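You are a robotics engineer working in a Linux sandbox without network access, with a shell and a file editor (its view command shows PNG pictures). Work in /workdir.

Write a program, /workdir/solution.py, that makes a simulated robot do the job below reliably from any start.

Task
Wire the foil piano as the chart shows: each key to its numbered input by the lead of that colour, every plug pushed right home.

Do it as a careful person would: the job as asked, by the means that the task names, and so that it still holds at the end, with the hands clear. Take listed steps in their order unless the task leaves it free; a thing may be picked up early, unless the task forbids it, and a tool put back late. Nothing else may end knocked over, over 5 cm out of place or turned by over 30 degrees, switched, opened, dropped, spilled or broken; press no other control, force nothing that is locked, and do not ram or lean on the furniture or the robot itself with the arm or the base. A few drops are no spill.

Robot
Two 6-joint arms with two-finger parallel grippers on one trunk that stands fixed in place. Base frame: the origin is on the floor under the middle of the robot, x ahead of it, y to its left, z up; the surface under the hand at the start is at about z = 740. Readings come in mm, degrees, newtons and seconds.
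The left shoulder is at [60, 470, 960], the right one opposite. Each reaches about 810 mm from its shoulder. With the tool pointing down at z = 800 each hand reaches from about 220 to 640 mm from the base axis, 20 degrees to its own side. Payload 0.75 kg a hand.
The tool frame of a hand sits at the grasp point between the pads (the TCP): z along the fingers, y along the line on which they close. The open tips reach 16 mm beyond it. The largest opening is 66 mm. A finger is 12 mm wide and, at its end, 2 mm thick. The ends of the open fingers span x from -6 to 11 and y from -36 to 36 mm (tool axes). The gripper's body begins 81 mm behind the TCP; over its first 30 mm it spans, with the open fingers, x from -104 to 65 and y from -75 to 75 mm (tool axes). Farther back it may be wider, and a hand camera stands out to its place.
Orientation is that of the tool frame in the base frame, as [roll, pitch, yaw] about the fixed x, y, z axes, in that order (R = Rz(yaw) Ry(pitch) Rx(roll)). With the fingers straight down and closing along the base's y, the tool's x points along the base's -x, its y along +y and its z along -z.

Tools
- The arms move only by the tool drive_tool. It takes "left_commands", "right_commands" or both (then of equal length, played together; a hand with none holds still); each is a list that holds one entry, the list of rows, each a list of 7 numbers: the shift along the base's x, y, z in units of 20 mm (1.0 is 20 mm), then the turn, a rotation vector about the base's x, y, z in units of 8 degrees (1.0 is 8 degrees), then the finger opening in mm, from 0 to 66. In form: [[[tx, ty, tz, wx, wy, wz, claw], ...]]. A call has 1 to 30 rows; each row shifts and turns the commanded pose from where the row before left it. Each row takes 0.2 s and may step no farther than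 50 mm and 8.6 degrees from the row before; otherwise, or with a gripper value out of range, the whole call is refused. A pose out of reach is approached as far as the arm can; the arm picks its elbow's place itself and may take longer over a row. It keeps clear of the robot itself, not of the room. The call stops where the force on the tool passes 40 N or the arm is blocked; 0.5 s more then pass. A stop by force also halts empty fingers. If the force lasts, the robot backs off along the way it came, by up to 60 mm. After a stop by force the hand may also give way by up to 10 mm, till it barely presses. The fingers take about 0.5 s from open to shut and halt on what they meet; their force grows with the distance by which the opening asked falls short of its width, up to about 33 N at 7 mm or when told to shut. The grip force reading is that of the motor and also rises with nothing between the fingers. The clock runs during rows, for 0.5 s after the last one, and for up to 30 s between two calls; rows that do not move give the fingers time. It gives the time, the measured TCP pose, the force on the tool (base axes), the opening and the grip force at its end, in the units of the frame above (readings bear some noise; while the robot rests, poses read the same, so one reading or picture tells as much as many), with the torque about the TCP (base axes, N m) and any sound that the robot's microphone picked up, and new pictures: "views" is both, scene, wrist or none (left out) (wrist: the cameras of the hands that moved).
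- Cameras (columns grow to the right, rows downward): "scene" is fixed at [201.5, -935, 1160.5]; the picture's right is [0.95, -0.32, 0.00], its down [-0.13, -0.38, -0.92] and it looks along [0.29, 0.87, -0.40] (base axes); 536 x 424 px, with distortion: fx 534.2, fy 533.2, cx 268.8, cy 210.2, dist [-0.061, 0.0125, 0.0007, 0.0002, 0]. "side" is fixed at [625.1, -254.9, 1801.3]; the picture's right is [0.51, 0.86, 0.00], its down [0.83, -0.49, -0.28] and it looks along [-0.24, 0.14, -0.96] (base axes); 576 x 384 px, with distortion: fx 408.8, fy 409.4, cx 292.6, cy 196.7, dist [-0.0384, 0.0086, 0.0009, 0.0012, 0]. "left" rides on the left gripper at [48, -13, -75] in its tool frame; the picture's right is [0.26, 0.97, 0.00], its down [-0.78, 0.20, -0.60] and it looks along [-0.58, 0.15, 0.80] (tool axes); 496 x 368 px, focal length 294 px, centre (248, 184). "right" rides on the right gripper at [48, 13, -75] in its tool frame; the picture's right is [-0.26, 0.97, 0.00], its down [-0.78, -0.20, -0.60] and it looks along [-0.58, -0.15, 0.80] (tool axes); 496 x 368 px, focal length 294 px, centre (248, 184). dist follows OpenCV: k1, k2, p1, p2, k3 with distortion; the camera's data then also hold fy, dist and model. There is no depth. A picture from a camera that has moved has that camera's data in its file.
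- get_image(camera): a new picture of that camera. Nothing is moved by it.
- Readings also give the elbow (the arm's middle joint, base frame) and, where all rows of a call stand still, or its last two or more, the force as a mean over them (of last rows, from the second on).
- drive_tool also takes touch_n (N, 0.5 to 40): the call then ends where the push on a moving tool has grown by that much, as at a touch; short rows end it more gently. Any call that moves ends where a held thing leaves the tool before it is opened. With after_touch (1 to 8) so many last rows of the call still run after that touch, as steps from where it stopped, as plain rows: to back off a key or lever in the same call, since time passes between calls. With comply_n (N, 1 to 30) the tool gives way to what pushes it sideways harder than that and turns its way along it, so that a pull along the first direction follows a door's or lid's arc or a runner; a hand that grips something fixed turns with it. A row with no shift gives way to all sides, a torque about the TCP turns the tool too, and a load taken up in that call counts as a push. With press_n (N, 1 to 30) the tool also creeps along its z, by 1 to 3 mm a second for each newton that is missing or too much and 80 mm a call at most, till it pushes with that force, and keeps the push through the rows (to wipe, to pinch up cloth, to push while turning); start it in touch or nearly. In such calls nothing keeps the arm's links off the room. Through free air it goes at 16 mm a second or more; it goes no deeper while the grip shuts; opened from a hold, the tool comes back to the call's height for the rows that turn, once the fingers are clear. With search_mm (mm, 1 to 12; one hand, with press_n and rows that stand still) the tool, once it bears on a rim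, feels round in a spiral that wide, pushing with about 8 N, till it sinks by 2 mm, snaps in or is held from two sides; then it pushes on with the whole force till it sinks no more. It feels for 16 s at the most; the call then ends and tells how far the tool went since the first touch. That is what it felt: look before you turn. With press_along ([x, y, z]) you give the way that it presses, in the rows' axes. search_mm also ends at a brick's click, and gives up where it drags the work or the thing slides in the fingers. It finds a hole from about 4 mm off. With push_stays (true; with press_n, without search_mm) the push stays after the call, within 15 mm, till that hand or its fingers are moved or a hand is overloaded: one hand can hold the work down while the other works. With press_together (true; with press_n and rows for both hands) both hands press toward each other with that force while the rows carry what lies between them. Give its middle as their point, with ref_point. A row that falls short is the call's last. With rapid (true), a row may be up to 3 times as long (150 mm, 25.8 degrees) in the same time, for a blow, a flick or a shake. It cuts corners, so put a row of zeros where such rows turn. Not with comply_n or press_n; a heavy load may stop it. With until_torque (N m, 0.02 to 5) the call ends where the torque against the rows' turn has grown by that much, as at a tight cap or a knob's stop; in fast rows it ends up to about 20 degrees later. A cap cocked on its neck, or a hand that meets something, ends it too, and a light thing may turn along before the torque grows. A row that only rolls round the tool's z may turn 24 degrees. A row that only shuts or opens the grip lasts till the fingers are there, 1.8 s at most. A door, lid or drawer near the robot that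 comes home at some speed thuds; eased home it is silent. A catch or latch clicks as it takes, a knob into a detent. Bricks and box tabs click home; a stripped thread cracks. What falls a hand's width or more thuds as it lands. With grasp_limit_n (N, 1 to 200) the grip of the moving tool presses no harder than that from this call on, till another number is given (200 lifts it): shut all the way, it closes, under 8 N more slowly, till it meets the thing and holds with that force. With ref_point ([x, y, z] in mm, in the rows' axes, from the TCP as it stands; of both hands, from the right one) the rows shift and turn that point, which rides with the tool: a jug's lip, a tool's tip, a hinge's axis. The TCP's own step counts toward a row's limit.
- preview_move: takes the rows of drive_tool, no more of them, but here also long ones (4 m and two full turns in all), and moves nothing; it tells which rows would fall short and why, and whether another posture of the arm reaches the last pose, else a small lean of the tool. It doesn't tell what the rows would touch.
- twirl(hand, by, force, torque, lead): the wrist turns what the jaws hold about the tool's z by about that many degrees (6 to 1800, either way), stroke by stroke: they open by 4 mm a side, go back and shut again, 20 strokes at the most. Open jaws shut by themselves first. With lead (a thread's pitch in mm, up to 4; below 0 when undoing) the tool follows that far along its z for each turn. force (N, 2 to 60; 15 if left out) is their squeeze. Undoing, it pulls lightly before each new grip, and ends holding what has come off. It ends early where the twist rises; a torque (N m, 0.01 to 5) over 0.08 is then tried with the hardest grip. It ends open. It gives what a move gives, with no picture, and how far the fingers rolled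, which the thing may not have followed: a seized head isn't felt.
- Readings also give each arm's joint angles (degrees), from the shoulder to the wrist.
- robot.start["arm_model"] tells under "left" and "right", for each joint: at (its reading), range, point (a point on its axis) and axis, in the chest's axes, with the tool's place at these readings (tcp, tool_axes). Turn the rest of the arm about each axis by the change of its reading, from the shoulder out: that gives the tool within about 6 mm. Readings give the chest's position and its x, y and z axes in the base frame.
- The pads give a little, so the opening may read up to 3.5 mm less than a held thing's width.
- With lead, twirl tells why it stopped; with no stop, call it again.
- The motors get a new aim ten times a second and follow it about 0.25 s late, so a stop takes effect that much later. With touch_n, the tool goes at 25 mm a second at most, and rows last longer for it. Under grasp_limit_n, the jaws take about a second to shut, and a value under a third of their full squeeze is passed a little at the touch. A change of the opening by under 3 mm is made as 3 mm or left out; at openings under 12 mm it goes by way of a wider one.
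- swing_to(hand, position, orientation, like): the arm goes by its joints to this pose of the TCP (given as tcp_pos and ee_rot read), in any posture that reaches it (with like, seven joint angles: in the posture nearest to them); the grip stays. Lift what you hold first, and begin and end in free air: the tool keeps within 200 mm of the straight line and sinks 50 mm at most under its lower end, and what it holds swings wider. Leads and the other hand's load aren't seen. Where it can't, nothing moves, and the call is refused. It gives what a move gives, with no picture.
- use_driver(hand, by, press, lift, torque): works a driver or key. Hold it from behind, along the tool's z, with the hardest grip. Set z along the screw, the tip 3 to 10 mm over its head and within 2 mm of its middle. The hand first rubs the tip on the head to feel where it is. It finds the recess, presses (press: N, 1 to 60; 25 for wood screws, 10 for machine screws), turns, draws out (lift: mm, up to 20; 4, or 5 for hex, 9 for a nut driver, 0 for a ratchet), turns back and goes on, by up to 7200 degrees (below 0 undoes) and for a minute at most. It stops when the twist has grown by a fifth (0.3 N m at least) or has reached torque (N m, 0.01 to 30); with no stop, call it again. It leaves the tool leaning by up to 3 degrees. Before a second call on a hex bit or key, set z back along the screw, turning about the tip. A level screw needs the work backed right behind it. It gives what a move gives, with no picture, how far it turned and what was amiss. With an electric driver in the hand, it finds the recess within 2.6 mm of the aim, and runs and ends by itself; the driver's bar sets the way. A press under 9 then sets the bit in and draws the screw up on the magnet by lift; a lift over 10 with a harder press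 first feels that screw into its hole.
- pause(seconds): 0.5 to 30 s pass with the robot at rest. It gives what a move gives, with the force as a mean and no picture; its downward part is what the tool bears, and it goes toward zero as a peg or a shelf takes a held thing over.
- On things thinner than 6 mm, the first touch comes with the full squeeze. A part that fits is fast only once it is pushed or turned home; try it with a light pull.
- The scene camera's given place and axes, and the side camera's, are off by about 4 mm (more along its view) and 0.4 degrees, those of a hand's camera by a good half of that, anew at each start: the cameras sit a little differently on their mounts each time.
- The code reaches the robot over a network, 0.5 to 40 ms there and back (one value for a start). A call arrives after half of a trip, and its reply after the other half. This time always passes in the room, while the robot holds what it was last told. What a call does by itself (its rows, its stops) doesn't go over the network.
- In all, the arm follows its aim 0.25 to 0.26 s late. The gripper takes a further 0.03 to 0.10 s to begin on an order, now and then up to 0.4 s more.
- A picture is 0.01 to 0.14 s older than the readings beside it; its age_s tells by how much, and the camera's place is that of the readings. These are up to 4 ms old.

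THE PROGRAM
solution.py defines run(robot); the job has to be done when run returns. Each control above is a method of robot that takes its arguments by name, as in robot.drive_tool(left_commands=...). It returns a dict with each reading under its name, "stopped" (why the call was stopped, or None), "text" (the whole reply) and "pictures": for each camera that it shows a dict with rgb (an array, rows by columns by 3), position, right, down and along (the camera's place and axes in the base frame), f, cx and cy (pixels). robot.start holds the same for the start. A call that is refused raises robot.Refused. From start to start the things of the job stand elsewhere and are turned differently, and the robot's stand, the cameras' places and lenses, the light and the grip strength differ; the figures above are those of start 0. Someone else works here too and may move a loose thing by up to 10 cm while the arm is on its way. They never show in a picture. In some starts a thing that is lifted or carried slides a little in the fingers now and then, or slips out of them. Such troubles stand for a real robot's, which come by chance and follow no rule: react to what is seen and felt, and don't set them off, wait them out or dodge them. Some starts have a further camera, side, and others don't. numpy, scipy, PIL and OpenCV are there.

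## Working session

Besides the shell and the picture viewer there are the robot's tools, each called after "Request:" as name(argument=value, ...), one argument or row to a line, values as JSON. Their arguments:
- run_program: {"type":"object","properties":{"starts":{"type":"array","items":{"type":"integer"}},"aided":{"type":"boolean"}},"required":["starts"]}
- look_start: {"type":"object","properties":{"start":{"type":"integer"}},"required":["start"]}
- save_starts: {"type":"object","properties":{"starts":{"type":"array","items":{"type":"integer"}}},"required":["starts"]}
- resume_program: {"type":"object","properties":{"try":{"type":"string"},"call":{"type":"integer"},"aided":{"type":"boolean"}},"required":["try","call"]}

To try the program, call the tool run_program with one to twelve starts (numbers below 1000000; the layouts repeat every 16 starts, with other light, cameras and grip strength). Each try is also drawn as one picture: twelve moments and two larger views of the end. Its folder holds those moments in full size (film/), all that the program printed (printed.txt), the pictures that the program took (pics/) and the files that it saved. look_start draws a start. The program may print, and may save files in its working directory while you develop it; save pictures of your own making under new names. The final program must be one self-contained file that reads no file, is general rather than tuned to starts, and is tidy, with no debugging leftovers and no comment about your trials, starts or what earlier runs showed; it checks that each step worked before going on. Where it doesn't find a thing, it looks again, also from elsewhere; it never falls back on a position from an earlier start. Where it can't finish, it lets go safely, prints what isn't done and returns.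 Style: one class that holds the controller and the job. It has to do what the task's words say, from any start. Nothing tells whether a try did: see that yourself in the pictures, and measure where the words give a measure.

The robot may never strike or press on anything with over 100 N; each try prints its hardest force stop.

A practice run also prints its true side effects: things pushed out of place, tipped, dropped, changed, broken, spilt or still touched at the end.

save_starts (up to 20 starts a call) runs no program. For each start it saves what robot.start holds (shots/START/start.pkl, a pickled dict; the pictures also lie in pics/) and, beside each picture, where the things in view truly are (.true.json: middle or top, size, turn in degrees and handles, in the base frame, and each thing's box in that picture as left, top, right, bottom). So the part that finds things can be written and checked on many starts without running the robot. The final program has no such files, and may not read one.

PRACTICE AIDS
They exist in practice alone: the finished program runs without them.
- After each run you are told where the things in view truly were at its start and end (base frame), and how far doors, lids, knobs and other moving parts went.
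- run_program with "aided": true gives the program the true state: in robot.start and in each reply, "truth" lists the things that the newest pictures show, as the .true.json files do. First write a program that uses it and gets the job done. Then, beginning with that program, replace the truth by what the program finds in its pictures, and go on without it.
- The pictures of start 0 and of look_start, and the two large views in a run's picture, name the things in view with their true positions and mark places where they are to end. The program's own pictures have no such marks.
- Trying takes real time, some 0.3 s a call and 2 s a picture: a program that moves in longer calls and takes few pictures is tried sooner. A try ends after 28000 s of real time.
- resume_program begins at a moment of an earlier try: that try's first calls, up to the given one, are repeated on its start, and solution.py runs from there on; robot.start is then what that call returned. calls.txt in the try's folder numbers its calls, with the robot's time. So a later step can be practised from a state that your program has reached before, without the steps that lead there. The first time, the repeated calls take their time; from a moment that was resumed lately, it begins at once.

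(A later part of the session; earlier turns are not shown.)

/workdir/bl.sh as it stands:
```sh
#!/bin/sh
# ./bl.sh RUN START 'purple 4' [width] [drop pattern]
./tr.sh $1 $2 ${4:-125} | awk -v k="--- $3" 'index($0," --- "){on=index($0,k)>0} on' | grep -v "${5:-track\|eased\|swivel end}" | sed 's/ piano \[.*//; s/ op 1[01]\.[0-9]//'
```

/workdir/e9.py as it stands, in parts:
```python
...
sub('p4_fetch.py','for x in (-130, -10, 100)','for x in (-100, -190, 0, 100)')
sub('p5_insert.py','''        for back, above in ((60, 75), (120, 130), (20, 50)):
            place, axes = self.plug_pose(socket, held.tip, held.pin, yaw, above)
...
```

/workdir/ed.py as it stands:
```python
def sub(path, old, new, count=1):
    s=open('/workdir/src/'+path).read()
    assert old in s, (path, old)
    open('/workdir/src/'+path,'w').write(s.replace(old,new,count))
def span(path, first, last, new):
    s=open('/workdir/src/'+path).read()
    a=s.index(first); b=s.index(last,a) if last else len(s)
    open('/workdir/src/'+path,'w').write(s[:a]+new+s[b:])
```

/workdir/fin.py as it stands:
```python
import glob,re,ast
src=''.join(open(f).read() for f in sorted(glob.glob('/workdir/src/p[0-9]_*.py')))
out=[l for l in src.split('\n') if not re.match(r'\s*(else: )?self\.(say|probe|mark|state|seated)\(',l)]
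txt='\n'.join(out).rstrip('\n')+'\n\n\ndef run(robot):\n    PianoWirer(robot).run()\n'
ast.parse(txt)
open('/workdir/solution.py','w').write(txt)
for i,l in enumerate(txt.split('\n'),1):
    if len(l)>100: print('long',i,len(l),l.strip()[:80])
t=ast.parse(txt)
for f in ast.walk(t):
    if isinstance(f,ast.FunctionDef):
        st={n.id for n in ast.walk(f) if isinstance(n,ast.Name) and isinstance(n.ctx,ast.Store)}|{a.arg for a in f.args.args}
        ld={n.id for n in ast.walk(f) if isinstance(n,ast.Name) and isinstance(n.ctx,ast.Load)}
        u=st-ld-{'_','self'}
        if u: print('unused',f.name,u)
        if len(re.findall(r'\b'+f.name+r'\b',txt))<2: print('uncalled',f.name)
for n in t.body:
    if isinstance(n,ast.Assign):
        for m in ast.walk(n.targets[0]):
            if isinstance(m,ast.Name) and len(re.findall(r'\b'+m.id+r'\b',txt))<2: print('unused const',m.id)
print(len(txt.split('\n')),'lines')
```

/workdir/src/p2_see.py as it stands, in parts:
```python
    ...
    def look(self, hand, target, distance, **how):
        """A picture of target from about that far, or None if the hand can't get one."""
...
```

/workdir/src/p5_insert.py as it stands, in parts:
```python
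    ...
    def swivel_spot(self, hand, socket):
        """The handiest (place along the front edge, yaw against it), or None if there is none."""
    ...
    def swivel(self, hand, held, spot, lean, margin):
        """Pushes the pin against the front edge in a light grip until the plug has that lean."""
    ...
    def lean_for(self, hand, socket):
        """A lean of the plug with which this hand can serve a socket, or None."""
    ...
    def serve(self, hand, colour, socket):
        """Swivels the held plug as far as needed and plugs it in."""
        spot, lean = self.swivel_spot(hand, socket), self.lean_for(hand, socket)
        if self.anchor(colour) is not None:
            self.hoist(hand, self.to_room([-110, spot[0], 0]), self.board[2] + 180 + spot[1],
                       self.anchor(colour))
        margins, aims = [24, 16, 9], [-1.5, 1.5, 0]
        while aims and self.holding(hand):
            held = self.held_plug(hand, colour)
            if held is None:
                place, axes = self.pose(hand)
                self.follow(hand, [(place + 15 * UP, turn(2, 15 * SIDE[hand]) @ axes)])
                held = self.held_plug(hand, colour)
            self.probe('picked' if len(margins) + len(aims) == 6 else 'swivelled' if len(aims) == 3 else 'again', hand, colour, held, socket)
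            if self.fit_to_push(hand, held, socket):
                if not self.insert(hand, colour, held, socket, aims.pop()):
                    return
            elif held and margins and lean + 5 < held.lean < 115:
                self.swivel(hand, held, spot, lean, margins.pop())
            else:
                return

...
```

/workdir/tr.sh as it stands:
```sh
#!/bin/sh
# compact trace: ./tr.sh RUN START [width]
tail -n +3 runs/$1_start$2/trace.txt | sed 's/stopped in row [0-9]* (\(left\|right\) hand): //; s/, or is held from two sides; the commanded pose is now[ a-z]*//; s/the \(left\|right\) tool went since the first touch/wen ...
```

Request:
run_program(
  starts=[6000,6001,6002,6003,6004,6009,6010,6011,6012,6013],
  aided=true,
)

```text
start 6000: the program ran to its end; ended at 1907 s after 907 calls; force stops 0; side effects: none; picture: runs/036_start6000/film.png
truly, at the start (base frame, mm): red patch lead middle [581.0, 135.0, 743.0]; red plug middle [478.0, 174.0, 746.0], turned 80.0 degrees; red plug middle [471.0, 134.0, 746.0], turned 80.0 degrees; yellow patch lead middle [452.0, 32.0, 743.0]; yellow plug middle [359.0, 90.0, 746.0], turned 69.0 degrees; yellow plug middle [344.0, 52.0, 746.0], turned 69.0 degrees; green patch lead middle [443.0, 263.0, 743.0]; green plug middle [338.0, 231.0, 746.0], turned 117.0 degrees; green plug middle [356.0, 196.0, 746.0], turned 117.0 degrees; blue patch lead middle [544.0, -499.0, 743.0]; blue plug middle [452.0, -439.0, 746.0], turned 67.0 degrees; blue plug middle [436.0, -475.0, 746.0], turned 67.0 degrees; purple patch lead middle [485.0, -388.0, 743.0]; purple plug middle [375.0, -386.0, 746.0], turned 99.0 degrees; purple plug middle [382.0, -425.0, 746.0], turned 99.0 degrees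; foil piano middle [509.0, -148.0, 767.0], turned -84.0 degrees
truly, at the end (base frame, mm): red patch lead middle [535.0, -108.0, 816.0]; red plug middle [583.0, -90.0, 804.0], turned -52.0 degrees; red plug middle [487.0, -50.0, 792.0], turned -51.0 degrees; yellow patch lead middle [548.0, -100.0, 818.0]; yellow plug middle [577.0, -41.0, 804.0], turned -100.0 degrees; yellow plug middle [492.0, -100.0, 792.0], turned 107.0 degrees; green patch lead middle [528.0, -93.0, 831.0]; green plug middle [497.0, -150.0, 792.0], turned 118.0 degrees; green plug middle [588.0, -140.0, 804.0], turned 130.0 degrees; blue patch lead middle [548.0, -211.0, 820.0]; blue plug middle [598.0, -240.0, 804.0], turned 28.0 degrees; blue plug middle [502.0, -199.0, 792.0], turned 79.0 degrees; purple patch lead middle [558.0, -196.0, 804.0]; purple plug middle [593.0, -190.0, 804.0], turned 38.0 degrees; purple plug middle [508.0, -249.0, 792.0], turned 78.0 degrees; small servo middle [366.0, -765.0, 756.0], turned -90.0 degrees
All ten plugs are home.
filled 10 heard {'snap'} calls 907 pics 149 cpu 106 clock 1906.5

start 6001: the program ran to its end; ended at 1461 s after 685 calls; force stops 0; side effects: none; picture: runs/036_start6001/film.png
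truly, at the start (base frame, mm): red patch lead middle [569.0, 294.0, 744.0]; red plug middle [462.0, 306.0, 749.0], turned 95.0 degrees; red plug middle [461.0, 262.0, 746.0], turned 100.0 degrees; yellow patch lead middle [407.0, 287.0, 743.0]; yellow plug middle [301.0, 256.0, 746.0], turned 117.0 degrees; yellow plug middle [319.0, 220.0, 746.0], turned 117.0 degrees; green patch lead middle [555.0, 400.0, 743.0]; green plug middle [454.0, 415.0, 746.0], turned 89.0 degrees; green plug middle [440.0, 379.0, 746.0], turned 98.0 degrees; blue patch lead middle [555.0, -301.0, 743.0]; blue plug middle [449.0, -270.0, 746.0], turned 84.0 degrees; blue plug middle [445.0, -310.0, 746.0], turned 84.0 degrees; purple patch lead middle [527.0, -229.0, 743.0]; purple plug middle [426.0, -185.0, 746.0], turned 77.0 degrees; purple plug middle [417.0, -224.0, 746.0], turned 77.0 degrees; foil piano middle [403.0, -1.0, 766.0], turned -94.0 degrees
truly, at the end (base frame, mm): red patch lead middle [435.0, 30.0, 814.0]; red plug middle [399.0, 99.0, 792.0], turned 87.0 degrees; red plug middle [487.0, 43.0, 804.0], turned 105.0 degrees; yellow patch lead middle [450.0, 81.0, 806.0]; yellow plug middle [396.0, 49.0, 792.0], turned 78.0 degrees; yellow plug middle [490.0, 93.0, 804.0], turned 122.0 degrees; green patch lead middle [428.0, -7.0, 812.0]; green plug middle [483.0, -7.0, 804.0], turned -74.0 degrees; green plug middle [392.0, -1.0, 792.0], turned 71.0 degrees; blue patch lead middle [435.0, -58.0, 809.0]; blue plug middle [476.0, -107.0, 804.0], turned 65.0 degrees; blue plug middle [389.0, -50.0, 792.0], turned 79.0 degrees; purple patch lead middle [470.0, -121.0, 815.0]; purple plug middle [480.0, -57.0, 804.0], turned 47.0 degrees; purple plug middle [385.0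, -100.0, 792.0], turned 76.0 degrees; small servo middle [316.0, -615.0, 756.0], turned -90.0 degrees
All ten plugs are home.
filled 10 heard {'snap'} calls 685 pics 128 cpu 81 clock 1460.9

start 6002: the program ran to its end; ended at 1691 s after 774 calls; force stops 0; side effects: none; picture: runs/036_start6002/film.png
truly, at the start (base frame, mm): red patch lead middle [457.0, 213.0, 743.0]; red plug middle [350.0, 194.0, 746.0], turned 113.0 degrees; red plug middle [362.0, 155.0, 746.0], turned 112.0 degrees; yellow patch lead middle [514.0, 9.0, 743.0]; yellow plug middle [406.0, 32.0, 746.0], turned 89.0 degrees; yellow plug middle [405.0, -8.0, 746.0], turned 89.0 degrees; green patch lead middle [534.0, 279.0, 744.0]; green plug middle [423.0, 287.0, 746.0], turned 97.0 degrees; green plug middle [430.0, 240.0, 747.0], turned 101.0 degrees; blue patch lead middle [444.0, -517.0, 744.0]; blue plug middle [346.0, -466.0, 746.0], turned 74.0 degrees; blue plug middle [334.0, -505.0, 746.0], turned 72.0 degrees; purple patch lead middle [388.0, -447.0, 743.0]; purple plug middle [301.0, -372.0, 746.0], turned 59.0 degrees; purple plug middle [289.0, -412.0, 746.0], turned 56.0 degrees; foil piano middle [438.0, -179.0, 766.0], turned -87.0 degrees
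truly, at the end (base frame, mm): red patch lead middle [487.0, -84.0, 830.0]; red plug middle [516.0, -126.0, 804.0], turned -70.0 degrees; red plug middle [422.0, -80.0, 792.0], turned -9.0 degrees; yellow patch lead middle [484.0, -106.0, 818.0]; yellow plug middle [513.0, -76.0, 804.0], turned -66.0 degrees; yellow plug middle [425.0, -130.0, 792.0], turned 95.0 degrees; green patch lead middle [462.0, -132.0, 833.0]; green plug middle [427.0, -180.0, 792.0], turned 66.0 degrees; green plug middle [518.0, -176.0, 804.0], turned 110.0 degrees; blue patch lead middle [475.0, -246.0, 821.0]; blue plug middle [522.0, -276.0, 804.0], turned 24.0 degrees; blue plug middle [429.0, -230.0, 792.0], turned 77.0 degrees; purple patch lead middle [513.0, -294.0, 819.0]; purple plug middle [520.0, -226.0, 803.0], turned 29.0 degrees; purple plug middle [431.0, -280.0, 792.0], turned 84.0 degrees; small servo middle [316.0, -765.0, 756.0], turned -90.0 degrees
All ten plugs are home.
filled 10 heard {'snap'} calls 774 pics 129 cpu 88 clock 1691.1

start 6003: the program ran to its end; ended at 1654 s after 796 calls; force stops 0; side effects: none; picture: runs/036_start6003/film.png
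truly, at the start (base frame, mm): red patch lead middle [434.0, 255.0, 743.0]; red plug middle [326.0, 276.0, 746.0], turned 89.0 degrees; red plug middle [325.0, 236.0, 746.0], turned 89.0 degrees; yellow patch lead middle [431.0, 129.0, 743.0]; yellow plug middle [341.0, 192.0, 746.0], turned 65.0 degrees; yellow plug middle [324.0, 156.0, 746.0], turned 65.0 degrees; green patch lead middle [524.0, 373.0, 743.0]; green plug middle [415.0, 360.0, 746.0], turned 107.0 degrees; green plug middle [427.0, 322.0, 746.0], turned 107.0 degrees; blue patch lead middle [430.0, -310.0, 743.0]; blue plug middle [323.0, -332.0, 746.0], turned 115.0 degrees; blue plug middle [336.0, -370.0, 746.0], turned 111.0 degrees; purple patch lead middle [450.0, -233.0, 743.0]; purple plug middle [331.0, -242.0, 746.0], turned 104.0 degrees; purple plug middle [360.0, -272.0, 746.0], turned 99.0 degrees; foil piano middle [423.0, -64.0, 767.0], turned -85.0 degrees
truly, at the end (base frame, mm): red patch lead middle [445.0, -16.0, 816.0]; red plug middle [404.0, 35.0, 792.0], turned 83.0 degrees; red plug middle [498.0, -8.0, 804.0], turned 96.0 degrees; yellow patch lead middle [464.0, -23.0, 805.0]; yellow plug middle [408.0, -15.0, 792.0], turned 98.0 degrees; yellow plug middle [495.0, 42.0, 804.0], turned 131.0 degrees; green patch lead middle [449.0, -51.0, 820.0]; green plug middle [412.0, -65.0, 792.0], turned 60.0 degrees; green plug middle [502.0, -57.0, 804.0], turned -160.0 degrees; blue patch lead middle [485.0, -90.0, 827.0]; blue plug middle [510.0, -157.0, 804.0], turned 76.0 degrees; blue plug middle [415.0, -115.0, 792.0], turned 87.0 degrees; purple patch lead middle [482.0, -99.0, 819.0]; purple plug middle [419.0, -164.0, 792.0], turned 92.0 degrees; purple plug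 middle [506.0, -107.0, 804.0], turned -123.0 degrees; small servo middle [316.0, -665.0, 756.0], turned -90.0 degrees
All ten plugs are home.
filled 10 heard {'snap'} calls 796 pics 141 cpu 90 clock 1654.2

start 6004: the program ran to its end; ended at 1681 s after 785 calls; force stops 0; side effects: none; picture: runs/036_start6004/film.png
truly, at the start (base frame, mm): red patch lead middle [448.0, 160.0, 743.0]; red plug middle [339.0, 179.0, 746.0], turned 91.0 degrees; red plug middle [340.0, 139.0, 746.0], turned 91.0 degrees; yellow patch lead middle [489.0, 37.0, 743.0]; yellow plug middle [388.0, 78.0, 746.0], turned 78.0 degrees; yellow plug middle [379.0, 39.0, 746.0], turned 78.0 degrees; green patch lead middle [432.0, 317.0, 743.0]; green plug middle [334.0, 267.0, 746.0], turned 128.0 degrees; green plug middle [358.0, 235.0, 746.0], turned 128.0 degrees; blue patch lead middle [503.0, -483.0, 743.0]; blue plug middle [402.0, -437.0, 746.0], turned 76.0 degrees; blue plug middle [393.0, -476.0, 746.0], turned 76.0 degrees; purple patch lead middle [437.0, -370.0, 743.0]; purple plug middle [332.0, -338.0, 746.0], turned 84.0 degrees; purple plug middle [327.0, -378.0, 746.0], turned 84.0 degrees; foil piano middle [487.0, -138.0, 767.0], turned -88.0 degrees
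truly, at the end (base frame, mm): red patch lead middle [519.0, -93.0, 811.0]; red plug middle [472.0, -38.0, 792.0], turned 18.0 degrees; red plug middle [565.0, -84.0, 804.0], turned 147.0 degrees; yellow patch lead middle [521.0, -45.0, 809.0]; yellow plug middle [563.0, -34.0, 804.0], turned -26.0 degrees; yellow plug middle [474.0, -88.0, 792.0], turned 87.0 degrees; green patch lead middle [517.0, -99.0, 829.0]; green plug middle [476.0, -138.0, 792.0], turned 30.0 degrees; green plug middle [567.0, -134.0, 804.0], turned 129.0 degrees; blue patch lead middle [529.0, -216.0, 804.0]; blue plug middle [571.0, -234.0, 804.0], turned 118.0 degrees; blue plug middle [478.0, -188.0, 792.0], turned 83.0 degrees; purple patch lead middle [519.0, -193.0, 807.0]; purple plug middle [480.0, -238.0, 792.0], turned 80.0 degrees; purple plug middle [569.0, -184.0, 804.0], turned -98.0 degrees; small servo middle [316.0, -765.0, 756.0], turned -90.0 degrees
All ten plugs are home.
filled 10 heard {'snap'} calls 785 pics 141 cpu 96 clock 1680.5

start 6009: the program ran to its end; ended at 1574 s after 742 calls; force stops 0; side effects: none; picture: runs/036_start6009/film.png
truly, at the start (base frame, mm): red patch lead middle [594.0, 245.0, 743.0]; red plug middle [512.0, 318.0, 746.0], turned 59.0 degrees; red plug middle [491.0, 284.0, 746.0], turned 59.0 degrees; yellow patch lead middle [484.0, 228.0, 743.0]; yellow plug middle [373.0, 245.0, 746.0], turned 101.0 degrees; yellow plug middle [381.0, 206.0, 746.0], turned 101.0 degrees; green patch lead middle [518.0, 440.0, 743.0]; green plug middle [412.0, 411.0, 746.0], turned 116.0 degrees; green plug middle [429.0, 375.0, 746.0], turned 116.0 degrees; blue patch lead middle [525.0, -240.0, 743.0]; blue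 plug middle [424.0, -283.0, 746.0], turned 123.0 degrees; blue plug middle [445.0, -316.0, 746.0], turned 123.0 degrees; purple patch lead middle [436.0, -237.0, 743.0]; purple plug middle [330.0, -207.0, 746.0], turned 84.0 degrees; purple plug middle [326.0, -247.0, 746.0], turned 84.0 degrees; foil piano middle [452.0, 4.0, 766.0], turned -85.0 degrees
truly, at the end (base frame, mm): red patch lead middle [491.0, 69.0, 803.0]; red plug middle [527.0, 61.0, 804.0], turned -67.0 degrees; red plug middle [433.0, 103.0, 792.0], turned 84.0 degrees; yellow patch lead middle [467.0, 95.0, 809.0]; yellow plug middle [437.0, 54.0, 792.0], turned 79.0 degrees; yellow plug middle [523.0, 111.0, 804.0], turned -83.0 degrees; green patch lead middle [468.0, 32.0, 813.0]; green plug middle [441.0, 4.0, 792.0], turned 71.0 degrees; green plug middle [531.0, 11.0, 804.0], turned -4.0 degrees; blue patch lead middle [495.0, -30.0, 814.0]; blue plug middle [445.0, -46.0, 792.0], turned -101.0 degrees; blue plug middle [539.0, -89.0, 804.0], turned -131.0 degrees; purple patch lead middle [498.0, -35.0, 805.0]; purple plug middle [535.0, -39.0, 804.0], turned 70.0 degrees; purple plug middle [449.0, -96.0, 792.0], turned 107.0 degrees; small servo middle [366.0, -615.0, 756.0], turned -90.0 degrees
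All ten plugs are home.
filled 10 heard {'snap'} calls 742 pics 140 cpu 88 clock 1573.5

start 6010: the program ran to its end; ended at 1950 s after 935 calls; force stops 0; side effects: none; picture: runs/036_start6010/film.png
truly, at the start (base frame, mm): red patch lead middle [511.0, 229.0, 743.0]; red plug middle [403.0, 213.0, 746.0], turned 109.0 degrees; red plug middle [415.0, 175.0, 746.0], turned 109.0 degrees; yellow patch lead middle [380.0, 87.0, 743.0]; yellow plug middle [278.0, 128.0, 746.0], turned 79.0 degrees; yellow plug middle [270.0, 89.0, 746.0], turned 79.0 degrees; green patch lead middle [416.0, 376.0, 743.0]; green plug middle [309.0, 351.0, 746.0], turned 114.0 degrees; green plug middle [325.0, 314.0, 746.0], turned 114.0 degrees; blue patch lead middle [558.0, -417.0, 743.0]; blue plug middle [452.0, -443.0, 746.0], turned 114.0 degrees; blue plug middle [468.0, -480.0, 746.0], turned 114.0 degrees; purple patch lead middle [470.0, -350.0, 743.0]; purple plug middle [367.0, -312.0, 746.0], turned 80.0 degrees; purple plug middle [360.0, -352.0, 746.0], turned 80.0 degrees; foil piano middle [457.0, -115.0, 766.0], turned -80.0 degrees
truly, at the end (base frame, mm): red patch lead middle [485.0, -59.0, 815.0]; red plug middle [429.0, -18.0, 792.0], turned 97.0 degrees; red plug middle [527.0, -52.0, 804.0], turned 139.0 degrees; yellow patch lead middle [528.0, -41.0, 823.0]; yellow plug middle [438.0, -67.0, 792.0], turned 57.0 degrees; yellow plug middle [518.0, -2.0, 804.0], turned 4.0 degrees; green patch lead middle [487.0, -76.0, 832.0]; green plug middle [446.0, -117.0, 792.0], turned 39.0 degrees; green plug middle [536.0, -101.0, 804.0], turned 129.0 degrees; blue patch lead middle [513.0, -201.0, 828.0]; blue plug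 middle [455.0, -166.0, 792.0], turned 92.0 degrees; blue plug middle [553.0, -199.0, 804.0], turned -128.0 degrees; purple patch lead middle [545.0, -180.0, 818.0]; purple plug middle [544.0, -150.0, 804.0], turned 54.0 degrees; purple plug middle [463.0, -215.0, 792.0], turned 93.0 degrees; small servo middle [316.0, -715.0, 756.0], turned -90.0 degrees
All ten plugs are home.
filled 10 heard {'snap'} calls 935 pics 159 cpu 104 clock 1950.3

start 6011: the program ran to its end; ended at 1659 s after 774 calls; force stops 0; side effects: none; picture: runs/036_start6011/film.png
truly, at the start (base frame, mm): red patch lead middle [497.0, 197.0, 743.0]; red plug middle [413.0, 268.0, 746.0], turned 61.0 degrees; red plug middle [393.0, 233.0, 746.0], turned 60.0 degrees; yellow patch lead middle [446.0, 124.0, 743.0]; yellow plug middle [343.0, 163.0, 746.0], turned 79.0 degrees; yellow plug middle [336.0, 124.0, 746.0], turned 79.0 degrees; green patch lead middle [392.0, 259.0, 743.0]; green plug middle [312.0, 335.0, 746.0], turned 57.0 degrees; green plug middle [290.0, 302.0, 746.0], turned 57.0 degrees; blue patch lead middle [385.0, -415.0, 743.0]; blue plug middle [277.0, -392.0, 746.0], turned 88.0 degrees; blue plug middle [276.0, -432.0, 746.0], turned 88.0 degrees; purple patch lead middle [397.0, -231.0, 743.0]; purple plug middle [292.0, -262.0, 746.0], turned 117.0 degrees; purple plug middle [310.0, -297.0, 746.0], turned 117.0 degrees; foil piano middle [396.0, -80.0, 767.0], turned -93.0 degrees
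truly, at the end (base frame, mm): red patch lead middle [481.0, -14.0, 827.0]; red plug middle [390.0, 20.0, 792.0], turned 82.0 degrees; red plug middle [478.0, -34.0, 804.0], turned 57.0 degrees; yellow patch lead middle [443.0, 42.0, 803.0]; yellow plug middle [387.0, -30.0, 792.0], turned 99.0 degrees; yellow plug middle [480.0, 16.0, 804.0], turned 107.0 degrees; green patch lead middle [423.0, -71.0, 813.0]; green plug middle [385.0, -80.0, 791.0], turned 38.0 degrees; green plug middle [476.0, -84.0, 804.0], turned -82.0 degrees; blue patch lead middle [440.0, -143.0, 816.0]; blue plug middle [382.0, -130.0, 792.0], turned 77.0 degrees; blue plug middle [471.0, -184.0, 804.0], turned -19.0 degrees; purple patch lead middle [431.0, -158.0, 809.0]; purple plug middle [473.0, -134.0, 804.0], turned 16.0 degrees; purple plug middle [380.0, -180.0, 792.0], turned 75.0 degrees; small servo middle [266.0, -665.0, 756.0], turned -90.0 degrees
All ten plugs are home.
filled 10 heard {'snap'} calls 774 pics 141 cpu 94 clock 1658.8

start 6012: the program ran to its end; ended at 1775 s after 809 calls; force stops 0; side effects: none; picture: runs/036_start6012/film.png
truly, at the start (base frame, mm): red patch lead middle [558.0, 281.0, 743.0]; red plug middle [444.0, 282.0, 746.0], turned 103.0 degrees; red plug middle [459.0, 244.0, 746.0], turned 95.0 degrees; yellow patch lead middle [412.0, 115.0, 743.0]; yellow plug middle [331.0, 189.0, 746.0], turned 58.0 degrees; yellow plug middle [310.0, 155.0, 746.0], turned 58.0 degrees; green patch lead middle [540.0, 331.0, 744.0]; green plug middle [442.0, 377.0, 746.0], turned 70.0 degrees; green plug middle [429.0, 338.0, 746.0], turned 78.0 degrees; blue patch lead middle [571.0, -322.0, 744.0]; blue plug middle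 [463.0, -321.0, 746.0], turned 103.0 degrees; blue plug middle [466.0, -363.0, 746.0], turned 100.0 degrees; purple patch lead middle [467.0, -307.0, 743.0]; purple plug middle [359.0, -287.0, 746.0], turned 90.0 degrees; purple plug middle [360.0, -327.0, 746.0], turned 90.0 degrees; foil piano middle [464.0, -52.0, 767.0], turned -94.0 degrees
truly, at the end (base frame, mm): red patch lead middle [493.0, -10.0, 814.0]; red plug middle [461.0, 49.0, 792.0], turned 72.0 degrees; red plug middle [548.0, -8.0, 804.0], turned 2.0 degrees; yellow patch lead middle [482.0, 22.0, 815.0]; yellow plug middle [457.0, -1.0, 792.0], turned 70.0 degrees; yellow plug middle [552.0, 42.0, 804.0], turned 108.0 degrees; green patch lead middle [491.0, -41.0, 818.0]; green plug middle [454.0, -51.0, 792.0], turned -80.0 degrees; green plug middle [544.0, -58.0, 804.0], turned 174.0 degrees; blue patch lead middle [527.0, -100.0, 815.0]; blue plug middle [537.0, -157.0, 804.0], turned 48.0 degrees; blue plug middle [450.0, -100.0, 792.0], turned 92.0 degrees; purple patch lead middle [492.0, -89.0, 807.0]; purple plug middle [540.0, -107.0, 803.0], turned 48.0 degrees; purple plug middle [446.0, -150.0, 792.0], turned 104.0 degrees; small servo middle [316.0, -665.0, 756.0], turned -90.0 degrees
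All ten plugs are home.
filled 10 heard {'snap'} calls 809 pics 148 cpu 96 clock 1775.4

start 6013: the program ran to its end; ended at 2405 s after 1141 calls; force stops 0; side effects: none; picture: runs/036_start6013/film.png
truly, at the start (base frame, mm): red patch lead middle [590.0, 177.0, 743.0]; red plug middle [502.0, 242.0, 746.0], turned 64.0 degrees; red plug middle [484.0, 206.0, 746.0], turned 64.0 degrees; yellow patch lead middle [475.0, 195.0, 744.0]; yellow plug middle [364.0, 201.0, 746.0], turned 105.0 degrees; yellow plug middle [375.0, 162.0, 746.0], turned 105.0 degrees; green patch lead middle [514.0, 383.0, 743.0]; green plug middle [407.0, 358.0, 746.0], turned 114.0 degrees; green plug middle [423.0, 322.0, 746.0], turned 114.0 degrees; blue patch lead middle [452.0, -402.0, 743.0]; blue plug middle [359.0, -343.0, 746.0], turned 68.0 degrees; blue plug middle [344.0, -380.0, 746.0], turned 68.0 degrees; purple patch lead middle [580.0, -332.0, 743.0]; purple plug middle [482.0, -284.0, 746.0], turned 74.0 degrees; purple plug middle [471.0, -322.0, 746.0], turned 74.0 degrees; foil piano middle [482.0, -79.0, 766.0], turned -91.0 degrees
truly, at the end (base frame, mm): red patch lead middle [547.0, -24.0, 829.0]; red plug middle [469.0, 17.0, 792.0], turned 81.0 degrees; red plug middle [560.0, -33.0, 804.0], turned 51.0 degrees; yellow patch lead middle [555.0, -33.0, 816.0]; yellow plug middle [469.0, -33.0, 792.0], turned 37.0 degrees; yellow plug middle [560.0, 17.0, 804.0], turned 86.0 degrees; green patch lead middle [508.0, -40.0, 829.0]; green plug middle [469.0, -83.0, 792.0], turned 83.0 degrees; green plug middle [560.0, -83.0, 804.0], turned 147.0 degrees; blue patch lead middle [552.0, -134.0, 828.0]; blue plug middle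 [561.0, -183.0, 804.0], turned 47.0 degrees; blue plug middle [469.0, -133.0, 792.0], turned 97.0 degrees; purple patch lead middle [559.0, -192.0, 812.0]; purple plug middle [560.0, -133.0, 804.0], turned 51.0 degrees; purple plug middle [470.0, -183.0, 792.0], turned 89.0 degrees; small servo middle [366.0, -665.0, 756.0], turned -90.0 degrees
All ten plugs are home.
filled 10 heard {'snap'} calls 1141 pics 197 cpu 142 clock 2405.3
```

```bash
cd /workdir && python sm.py 036 && python - <<'E'
import glob,re,numpy as np
first=[];look=[];nv=[]
for f in sorted(glob.glob('/workdir/runs/036*/trace.txt')):
    L=open(f).read().split('\n'); inlook=False
    for l in L:
        if ' --- ' in l: inlook='look' in l; 
        m=re.search(r'SEATED (\w+) (\w) \[(.*?)\] tilt (\d+).* gap (\S+)$',l)
        if m:
            t=float(m[3].split()[2])-(12 if m[2].isdigit() else 11.8); first.append((t,float(m[5])))
            if t>0.5 or float(m[5])>=0.6: print(f[-14:-10],m[2],round(t,1),m[5],end=' | ')
        m=re.search(r' gap (\w) (-?\d+) (\S+) (True|False)',l)
        if m and inlook: look.append((f[-14:-10],m[1],int(m[2]),m[3],m[4]))
A=np.array(first); F=A[A[:,0]<0.5,1]; print('\nseat flush',F.mean().round(2),F.std().round(2),F.max())
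G=np.array([float(x[3]) for x in look if x[4]=='True' and x[3]!='None']); print('look',len(look),len(G),G.mean().round(2),G.std().round(2),np.sort(G)[-4:],np.sort(G)[:3])
print('dirs',{d:sum(x[2]==d for x in look) for d in (0,35,-35,70,-70)})
E
grep -H "TAUT\|--- again\|NOTHING" runs/036*/trace.txt | sed 's/runs.036_start//; s/.trace.txt//' | cut -c1-110
```

```text
6000 yD:131/7sD y1:373/25LLssRRh pG:112/9 p4:109/7s rC:262/11LL r2:110/9 bF:110/7s b5:107/8s gE:174/10L g3:199/9m lG!!:60/0
6001 pG:110/10 p4:123/12s yD:124/11 y1:124/11s bF:130/11 b5:120/11s rC:115/10 r2:109/10 gE:116/10 g3:128/10s lG!!:93/0
6002 yD:129/10s y1:195/11Ls pG:118/11 p4:128/8s bF:131/10s b5:102/11 rC:187/11Ls r2:133/12s gE:192/10Ls g3:155/11s lG!!:61/0
6003 pG:120/10sD p4:109/11 yD:126/10sD y1:128/10s bF:126/15 b5:163/18sR rC:135/11s r2:115/11s gE:117/10 g3:271/25LsRR lG!!:77/0
6004 yD:143/8sDw y1:176/7L rC:120/9s r2:152/5Ls bF:123/6s b5:116/8 gE:174/8L g3:167/6Ls pG:115/9 p4:110/6s lG!!:110/0
6009 pG:112/9 p4:102/5s yD:116/9 y1:128/12s rC:127/10s r2:110/6s bF:123/8s b5:110/10s gE:118/6s g3:217/8Ls lG!!:113/0 aD:38/7R
6010 pG:111/9 p4:168/22sR yD:130/15s y1:298/11LsRNh bF:124/14 b5:170/17R rC:126/8s r2:199/12LsR gE:182/12L g3:189/9Ls lG!!:87/0
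6011 pG:110/9D p4:115/8s yD:120/7s y1:122/8s rC:134/12s r2:135/10s bF:186/10L b5:124/11s gE:178/9LsRN g3:129/8 lG!!:75/0 aE:53/7R
6012 yD:125/5sD y1:119/6s bF:118/9 b5:113/9 pG:124/5s p4:106/6s rC:134/6s r2:114/7s gE:327/15LssRNh g3:210/21R lG!!:126/0
6013 pG:117/9s p4:111/10 yD:117/9s y1:178/21sR rC:122/10s r2!!:577/0LLLLLLRPU rC:52/10s r2:301/11LLs bF:117/12 b5:110/10s gE:163/8L g3:203/9Ls lG!!:75/0
6000 1 6.0 6.3 | 6000 1 5.0 5.5 | 6003 5 0.0 1.0 | 6003 3 0.0 0.7 | 6003 3 0.0 1.0 | 6010 4 3.0 2.7 | 6010 1 -6.0 2.8 | 6010 5 0.0 0.9 | 6010 5 0.0 0.7 | 6010 2 0.0 1.1 | 6011 E 2.0 2.3 | 6012 E 7.0 3.0 | 6012 3 2.0 1.9 | 6013 1 4.0 4.7 | 
seat flush 0.07 0.42 2.8
look 124 96 0.03 0.26 [0.6 0.6 0.6 1. ] [-0.7 -0.6 -0.4]
dirs {0: 99, 35: 12, -35: 8, 70: 3, -70: 2}
6009:717/137 t1525 --- again D
6010:337/68 t678    NOTHING THERE
6010:662/115 t1363    TAUT [-117.6  174.5  930.8] [-2.3 -3.2 -1.6] left 203.1
6010:847/138 t1760    TAUT [-123.3  184.7  923.7] [-3.2 -6.9 -0.9] left 234.6
6011:745/138 t1596 --- again E
6012:570/106 t1255    NOTHING THERE
6013:651/117 t1377    TAUT [ -25.9  128.9 1117.9] [-4.1  3.4 -3.5] left 129.3
6013:740/133 t1558    TAUT [-77.6  19.4 996.9] [ 0.7  1.2 -1.6] left 65.7
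```

```bash
cd /workdir && ./bl.sh 036 6010 'yellow 1' 120 | sed -n 8,34p; echo; ./bl.sh 036 6012 'green E' 120 | sed -n 5,26p
```

```text
318/65 t650 lowered tip [-1. 0.7 -5.3] rot [0.1 -0. 0.1] F [2.3 -1. 0.4]
319/66 t650 at l q 0.97 true-sock [-1.1 1.8 22. ] | err [1.3 -0.8 -1.8] tilt 2 true 4
319/66 t650 engaged? [-0.7 -0.7 5.3] 27.6 1.0
320/66 t652 push8,0,0 tip [-3.7 0.3 -5.3] rot [-0.6 0.9 0.1] F [2.1 1.5 6.5]
321/66 t654 push13,0,0 tip [-6. 0.7 -6.8] rot [0.1 0.9 -0.1] F [4.9 -0. 15. ]
322/66 t656 push16,0,0 tip [-7.1 0.6 -7.4] rot [0.1 0.4 -0.1] F [4.9 0.7 15.1]
325/67 t659 at l q 1.00 true-sock [-4.5 5.5 21. ] | err [1.6 -0.9 -1.8] tilt 14 true 17
325/67 t659 engaged? [-1.4 -0.3 5.5] 15.2 1.0
329/68 t666 gap 1 0 2.8 True
329/68 t666 SEATED yellow 1 [6.7 -5.6 6. ] tilt 89
337/68 t678 regripped
337/68 t678 NOTHING THERE
337/68 t678 at left NONE 0.0
348/72 t697 examined l q 1.00 at [86.7 91.7 801.9] yaw 134 slope -5 | err [-3.7 3.2 3.7] tilt 85 true 90
354/72 t707 lowered by 3.9 raised 3.9 aside 0
356/72 t711 hoist [-92.5 150.3 1030. ]
358/73 t713 picked l q 0.89 lean 116.2 mid [6.5 -0.2 9.4] | err [-1.1 1.1 1.2] tilt 94 true 93
358/73 t713 lay down left [-84.8 99.9 776. ] yaw 146.0 lean 116.2
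375/76 t754 examined r q 1.00 at [-85.3 100.2 770.3] yaw 153 slope 7 | err [-0.4 -0.5 1.6] tilt 97 true 90
382/76 t765 lowered by 2.9 raised 6.3 aside 0
384/76 t768 hoist [-79.7 117.5 1060. ]
387/77 t779 picked r q 1.00 lean 95.5 mid [8. -0.5 9.2] | err [1.1 -0.3 3. ] tilt 108 true 103
398/78 t801 swivelled r q 1.00 lean 29.6 mid [6.8 -0.9 11.6] | err [-0.7 0.9 -0.5] tilt 1 true 4
403/80 t813 hover r q 1.00 lean 30.7 mid [6.9 -1. 11.7] yaw 20 | err [1.4 -0.9 -0.8] tilt 2 true 3
409/80 t822 lowered tip [0.8 -0.1 -1.9] rot [0. -0.4 -0.3] F [-0.4 -0.1 -0.2]
410/80 t822 drive None ['went: [-0.8, -1.3, -5.9]']
410/80 t840 searched tip [0.3 -0.6 -9.6] rot [0.3 -0.6 -0.1] F [4.6 1. 6.5]

515/97 t1142 picked l q 0.82 lean 86.3 mid [9.1 0.7 11.3] | err [1.7 0.8 -3.1] tilt 86 true 92
524/98 t1163 swivelled l q 0.76 lean 23.3 mid [6.8 0.6 14.7] | err [-2.8 0.6 -1.5] tilt 8 true 11
529/100 t1174 hover l q 0.97 lean 20.9 mid [7. 0.2 13.5] yaw -36 | err [0.9 0. -1. ] tilt 2 true 3
538/100 t1188 lowered tip [2.3 -1. -4. ] rot [-0.2 -0.9 -0. ] F [-0.9 0.7 -0.2]
539/100 t1188 drive it sank and bears again['went: [0.8, -0.4, -5.5]']
539/100 t1195 searched tip [2.9 -0.8 -8.7] rot [-0.1 0.5 0.2] F [-1.6 -0.8 -1.2]
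540/101 t1195 at l q 0.97 true-sock [1.1 -1.7 17.8] | err [1.2 -0.9 -1.4] tilt 6 true 4
540/101 t1195 engaged? [0.3 1.3 8.9] 26.7 1.0
541/101 t1197 push8,0,0 tip [2.9 -0.9 -8.7] rot [-0.1 0.1 0.1] F [8.2 -3.4 4.6]
542/101 t1199 push13,0,0 tip [0.2 -0.7 -10.1] rot [0.1 0.3 -0. ] F [5. -1.7 10.1]
543/101 t1200 push16,0,0 tip [-0.2 -0.8 -10.7] rot [0.1 0.2 -0.1] F [6. -1.6 17.7]
544/101 t1202 push17,3,0 tip [-1.7 -0.8 -11.3] rot [0.4 3.1 0.6] F [6.5 -0.9 14.8]
545/101 t1204 push17,-3,0 tip [-0.3 -1. -12. ] rot [-0.7 -2.7 -1. ] F [13.8 -1.4 13.8]
546/101 t1206 push17,0,2 tip [-0.6 -0.1 -12.6] rot [2.5 -0.4 0.4] F [-0.7 -1. 17. ]
547/101 t1207 push17,0,-2 tip [-2.4 -1.3 -13.9] rot [-2. 0.6 -0. ] F [12.2 -2.8 16.1]
548/101 t1209 push18,6,0 tip [-4. -1. -17.] rot [-0.2 6. 0.7] F [2.4 -1.8 10.1]
551/102 t1213 at l q 1.00 true-sock [1.1 -1.7 21.8] | err [2.8 -1.6 -2. ] tilt 6 true 4
551/102 t1213 engaged? [-1.3 2. 5.5] 22.1 1.0
555/103 t1222 gap E 0 None True
557/104 t1226 gap E 35 None False
560/105 t1234 gap E -35 None False
562/106 t1238 gap E -70 None False
```

```bash
cd /workdir && ./bl.sh 036 6013 'red 2' 125 'track\|eased\|swivel end\|push\|pull\|lowered\|hoist' | head -42
```

```text
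383/73 t789 --- red 2
388/75 t804 examined l q 1.00 at [-63. 194.7 744.6] yaw 15 slope 1 | err [-1.1 -0.7 -1.4] tilt 91 true 90
395/75 t815 lay down left [-107.2 75.7 773.6] yaw -165.8 lean 90.5
412/77 t859 examined r q 1.00 at [-112.5 78.7 769. ] yaw -164 slope -8 | err [0.5 0.2 -1.3] tilt 82 true 79
425/78 t885 picked r q 1.00 lean 80.3 mid [7.5 -0. 8. ] | err [-1. 0.2 -0.3] tilt 92 true 92
436/79 t906 swivelled r q 1.00 lean 20.4 mid [7. -0. 9.4] | err [-1.7 -0.4 0.8] tilt 11 true 11
436/79 t906 lay down right [-110.2 -17.9 774.5] yaw -88.4 lean 20.4
451/82 t938 examined r q 1.00 at [-90. -17.9 770.2] yaw -145 slope -17 | err [0.4 1. -1.4] tilt 73 true 75
460/83 t960 picked r q 1.00 lean 75.5 mid [8.6 -0. 8.7] | err [-1.9 -0.5 0.2] tilt 87 true 87
470/84 t980 swivelled r q 0.97 lean 18.9 mid [7.3 0. 10.7] | err [-2.1 0.2 0.7] tilt 12 true 12
470/84 t980 lay down right [-87.1 -68.2 774.5] yaw -72.9 lean 18.9
486/87 t1015 examined r q 0.66 at [-80.6 -72.4 773.2] yaw -29 slope -6 | err [5.1 -2.4 1.9] tilt 84 true 74
493/88 t1035 picked r q 1.00 lean 53.4 mid [3.7 0.1 5.2] | err [-1.3 -0.3 0.6] tilt 67 true 68
506/89 t1058 swivelled r q 0.94 lean 13.2 mid [5.5 -0.1 5.4] | err [-2.4 0.1 -0.5] tilt 18 true 18
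506/89 t1058 lay down right [-111.7 -93.1 774.5] yaw -76.3 lean 13.2
520/92 t1091 examined r q 0.92 at [-114.9 -74.9 763.3] yaw -11 slope -13 | err [-2. 1.7 -6.1] tilt 77 true 90
528/93 t1112 picked r q 1.00 lean 82.0 mid [7.1 -0. 7.8] | err [-1.5 -0.9 0.2] tilt 96 true 95
541/94 t1135 swivelled r q 0.88 lean 16.5 mid [7.2 0.3 7.7] | err [0.2 0.5 2. ] tilt 14 true 14
541/94 t1135 lay down right [-87.8 6.5 774.5] yaw -66.5 lean 16.5
558/98 t1171 examined r q 0.97 at [-87.3 -8.8 775.4] yaw -57 slope -2 | err [-0.2 -0.5 0.3] tilt 88 true 57
569/99 t1195 picked r q 1.00 lean 57.5 mid [3.3 -0. 8.7] | err [-1.9 0. 0.9] tilt 70 true 71
580/100 t1215 swivelled r q 0.97 lean 15.4 mid [4.6 -0.1 9.4] | err [-2.3 0.6 -0.3] tilt 15 true 16
580/100 t1215 lay down right [-87.4 -93.3 774.5] yaw -70.3 lean 15.4
642/116 t1355 regripped
643/117 t1355 at l q 1.00 true-sock [0. 0. 11.8] | err [-0.2 0.4 0.5] tilt 3 true 2
643/117 t1355 engaged? [1.6 -0.2 13.1] 32.9 1.0
648/117 t1363 drive None ['heard: pop']
680/122 t1428 --- red 2
695/128 t1460 examined r q 1.00 at [-81. 73.3 771.5] yaw 166 slope -8 | err [-0.6 1.2 0.2] tilt 82 true 74
708/129 t1487 picked r q 0.97 lean 75.3 mid [8.5 -0. 9.2] | err [-2.7 0.3 0.5] tilt 88 true 88
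719/130 t1508 swivelled r q 0.97 lean 22.6 mid [6.1 -0.2 13.2] | err [-2.9 1.8 -1.2] tilt 8 true 10
719/130 t1508 lay down right [-110.2 -17.9 774.5] yaw -88.4 lean 22.6
733/133 t1540 examined r q 0.68 at [-83.7 -14.5 767.9] yaw -68 slope 1 | err [-0.3 1.1 -1.1] tilt 91 true 90
740/133 t1558 TAUT [-77.6 19.4 996.9] [0.7 1.2 -1.6] left 65.7
742/134 t1560 picked r q 0.82 lean 90.4 mid [5.8 0.2 7.9] | err [-4.9 -3.3 2. ] tilt 94 true 94
752/135 t1579 swivelled r q 0.68 lean 17.0 mid [4.5 0.1 12.7] | err [-6.4 -3.9 -0.6] tilt 14 true 13
752/135 t1579 lay down right [-87.1 -68.2 774.5] yaw -72.9 lean 17.0
767/138 t1611 examined r q 1.00 at [-84. -73.2 769. ] yaw -70 slope 5 | err [-0.3 1. 0.2] tilt 95 true 89
776/139 t1635 picked r q 1.00 lean 93.6 mid [6.7 -0. 10.5] | err [-1.8 -0.3 0.4] tilt 106 true 105
789/140 t1659 swivelled r q 0.95 lean 26.2 mid [6.4 0.3 9.5] | err [-0.8 1.3 2.1] tilt 5 true 5
794/142 t1670 hover r q 1.00 lean 28.6 mid [5.6 -0.2 12.9] yaw 40 | err [1. 1.3 -1.1] tilt 3 true 0
804/142 t1683 drive None ['went: [-1.2, -1.4, -5.1]']
```

```bash
cd /workdir && cat > t77.py <<'E'
import glob,re,numpy as np,collections
D=collections.defaultdict(list)
for f in sorted(glob.glob('runs/022*/trace.txt')+glob.glob('runs/03[16]*/trace.txt')):
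    L=open(f).read().split('\n'); aim=None
    for l in L:
        m=re.search(r'picked [lr] q \S+ lean (\S+)',l)
        if m: start=float(m[1])
        m=re.search(r'aim (\d+) swivel end \[(.*?)\] \((-?\d+), (-?\d+)\)',l)
        if m: aim=(int(m[1]),np.array(m[2].split(),float),int(m[3]),int(m[4]))
        m=re.search(r'swivelled ([lr]) q \S+ lean (\S+) mid \[(.*?)\]',l)
        if m and aim: D[f[5:-10],m[1]].append((float(m[2])-aim[0],aim[2],aim[3],*aim[1],start,aim[0])); aim=None
A=np.array(sum(D.values(),[])); e=A[:,0]; print(len(e),np.percentile(e,[1,5,25,50,75,95,99]).round(1),e.std().round(1))
print('corr',{n:np.corrcoef(e,A[:,i])[0,1].round(2) for i,n in ((3,'ex'),(4,'ey'),(5,'ez'),(6,'start'),(7,'aim'))}, np.polyfit(A[:,3],e,1).round(2),A[:,3].std().round(2))
for h in 'lr':
    B=np.array(sum((v for k,v in D.items() if k[1]==h),[])); print(h,{int(y):(round(B[B[:,1]==y,0].mean(),1),round(B[B[:,1]==y,0].std(),1),int((B[:,1]==y).sum())) for y in np.unique(B[:,1]) if (B[:,1]==y).sum()>5})
for gain in (0,0.3,0.5,0.7,1):
    r=[]
    for v in D.values():
        b=0
        for x in v: r.append(x[0]-b); b+=gain*np.clip(x[0]-b,-15,15)
    r=np.array(r); print(gain,r.std().round(1),(r<-10).sum(),(r>10).sum())
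P=np.array([(a[0],b[0]) for v in D.values() for a,b in zip(v,v[1:]) if a[1]==b[1]]); print('same spot',len(P),np.corrcoef(P.T)[0,1].round(2))
E
python t77.py | sed 's/np.float64//g'
```

```text
329 [-19.7 -14.   -7.6  -3.9   0.2   5.7   7.9] 7.3
corr {'ex': (-0.29), 'ey': (0.0), 'ez': (-0.04), 'start': (0.12), 'aim': (-0.07)} [-2.29 -5.96] 0.94
l {0: ((-5.7), (5.9), 11), 60: ((-4.1), (5.3), 34), 80: ((-3.7), (6.1), 10), 100: ((-1.3), (5.2), 36), 120: ((-4.4), (4.6), 21)}
r {-100: ((-4.9), (5.7), 60), -60: ((-4.7), (6.8), 63), 0: ((-3.2), (5.5), 37), 20: ((-10.6), (5.3), 8), 40: ((0.5), (16.5), 24), 80: ((-4.8), (4.5), 6), 100: ((-3.1), (3.4), 10)}
0 7.3 52 2
0.3 7.1 27 5
0.5 7.3 27 8
0.7 7.5 27 12
1 8.2 31 19
same spot 96 0.18
```

```bash
cd /workdir && python - <<'E'
from ed import *
sub('p5_insert.py','''        """Swivels the held plug as far as needed and plugs it in."""
        spot, lean = self.swivel_spot(hand, socket), self.lean_for(hand, socket)
''','''        """Swivels the held plug as far as needed and plugs it in.

        A plug that is swivelled too far has to be put down, so each failure shortens the swivel.
        """
        spot = self.swivel_spot(hand, socket)
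        lean = min(40, self.lean_for(hand, socket) + 4 * self.failures[hand, socket])
''')
E
python fin.py; cp solution.py final_v3.py; grep -n "say(\|probe(\|open(\|pickle\|truth" solution.py
```

```text
uncalled __init__
1565 lines
```

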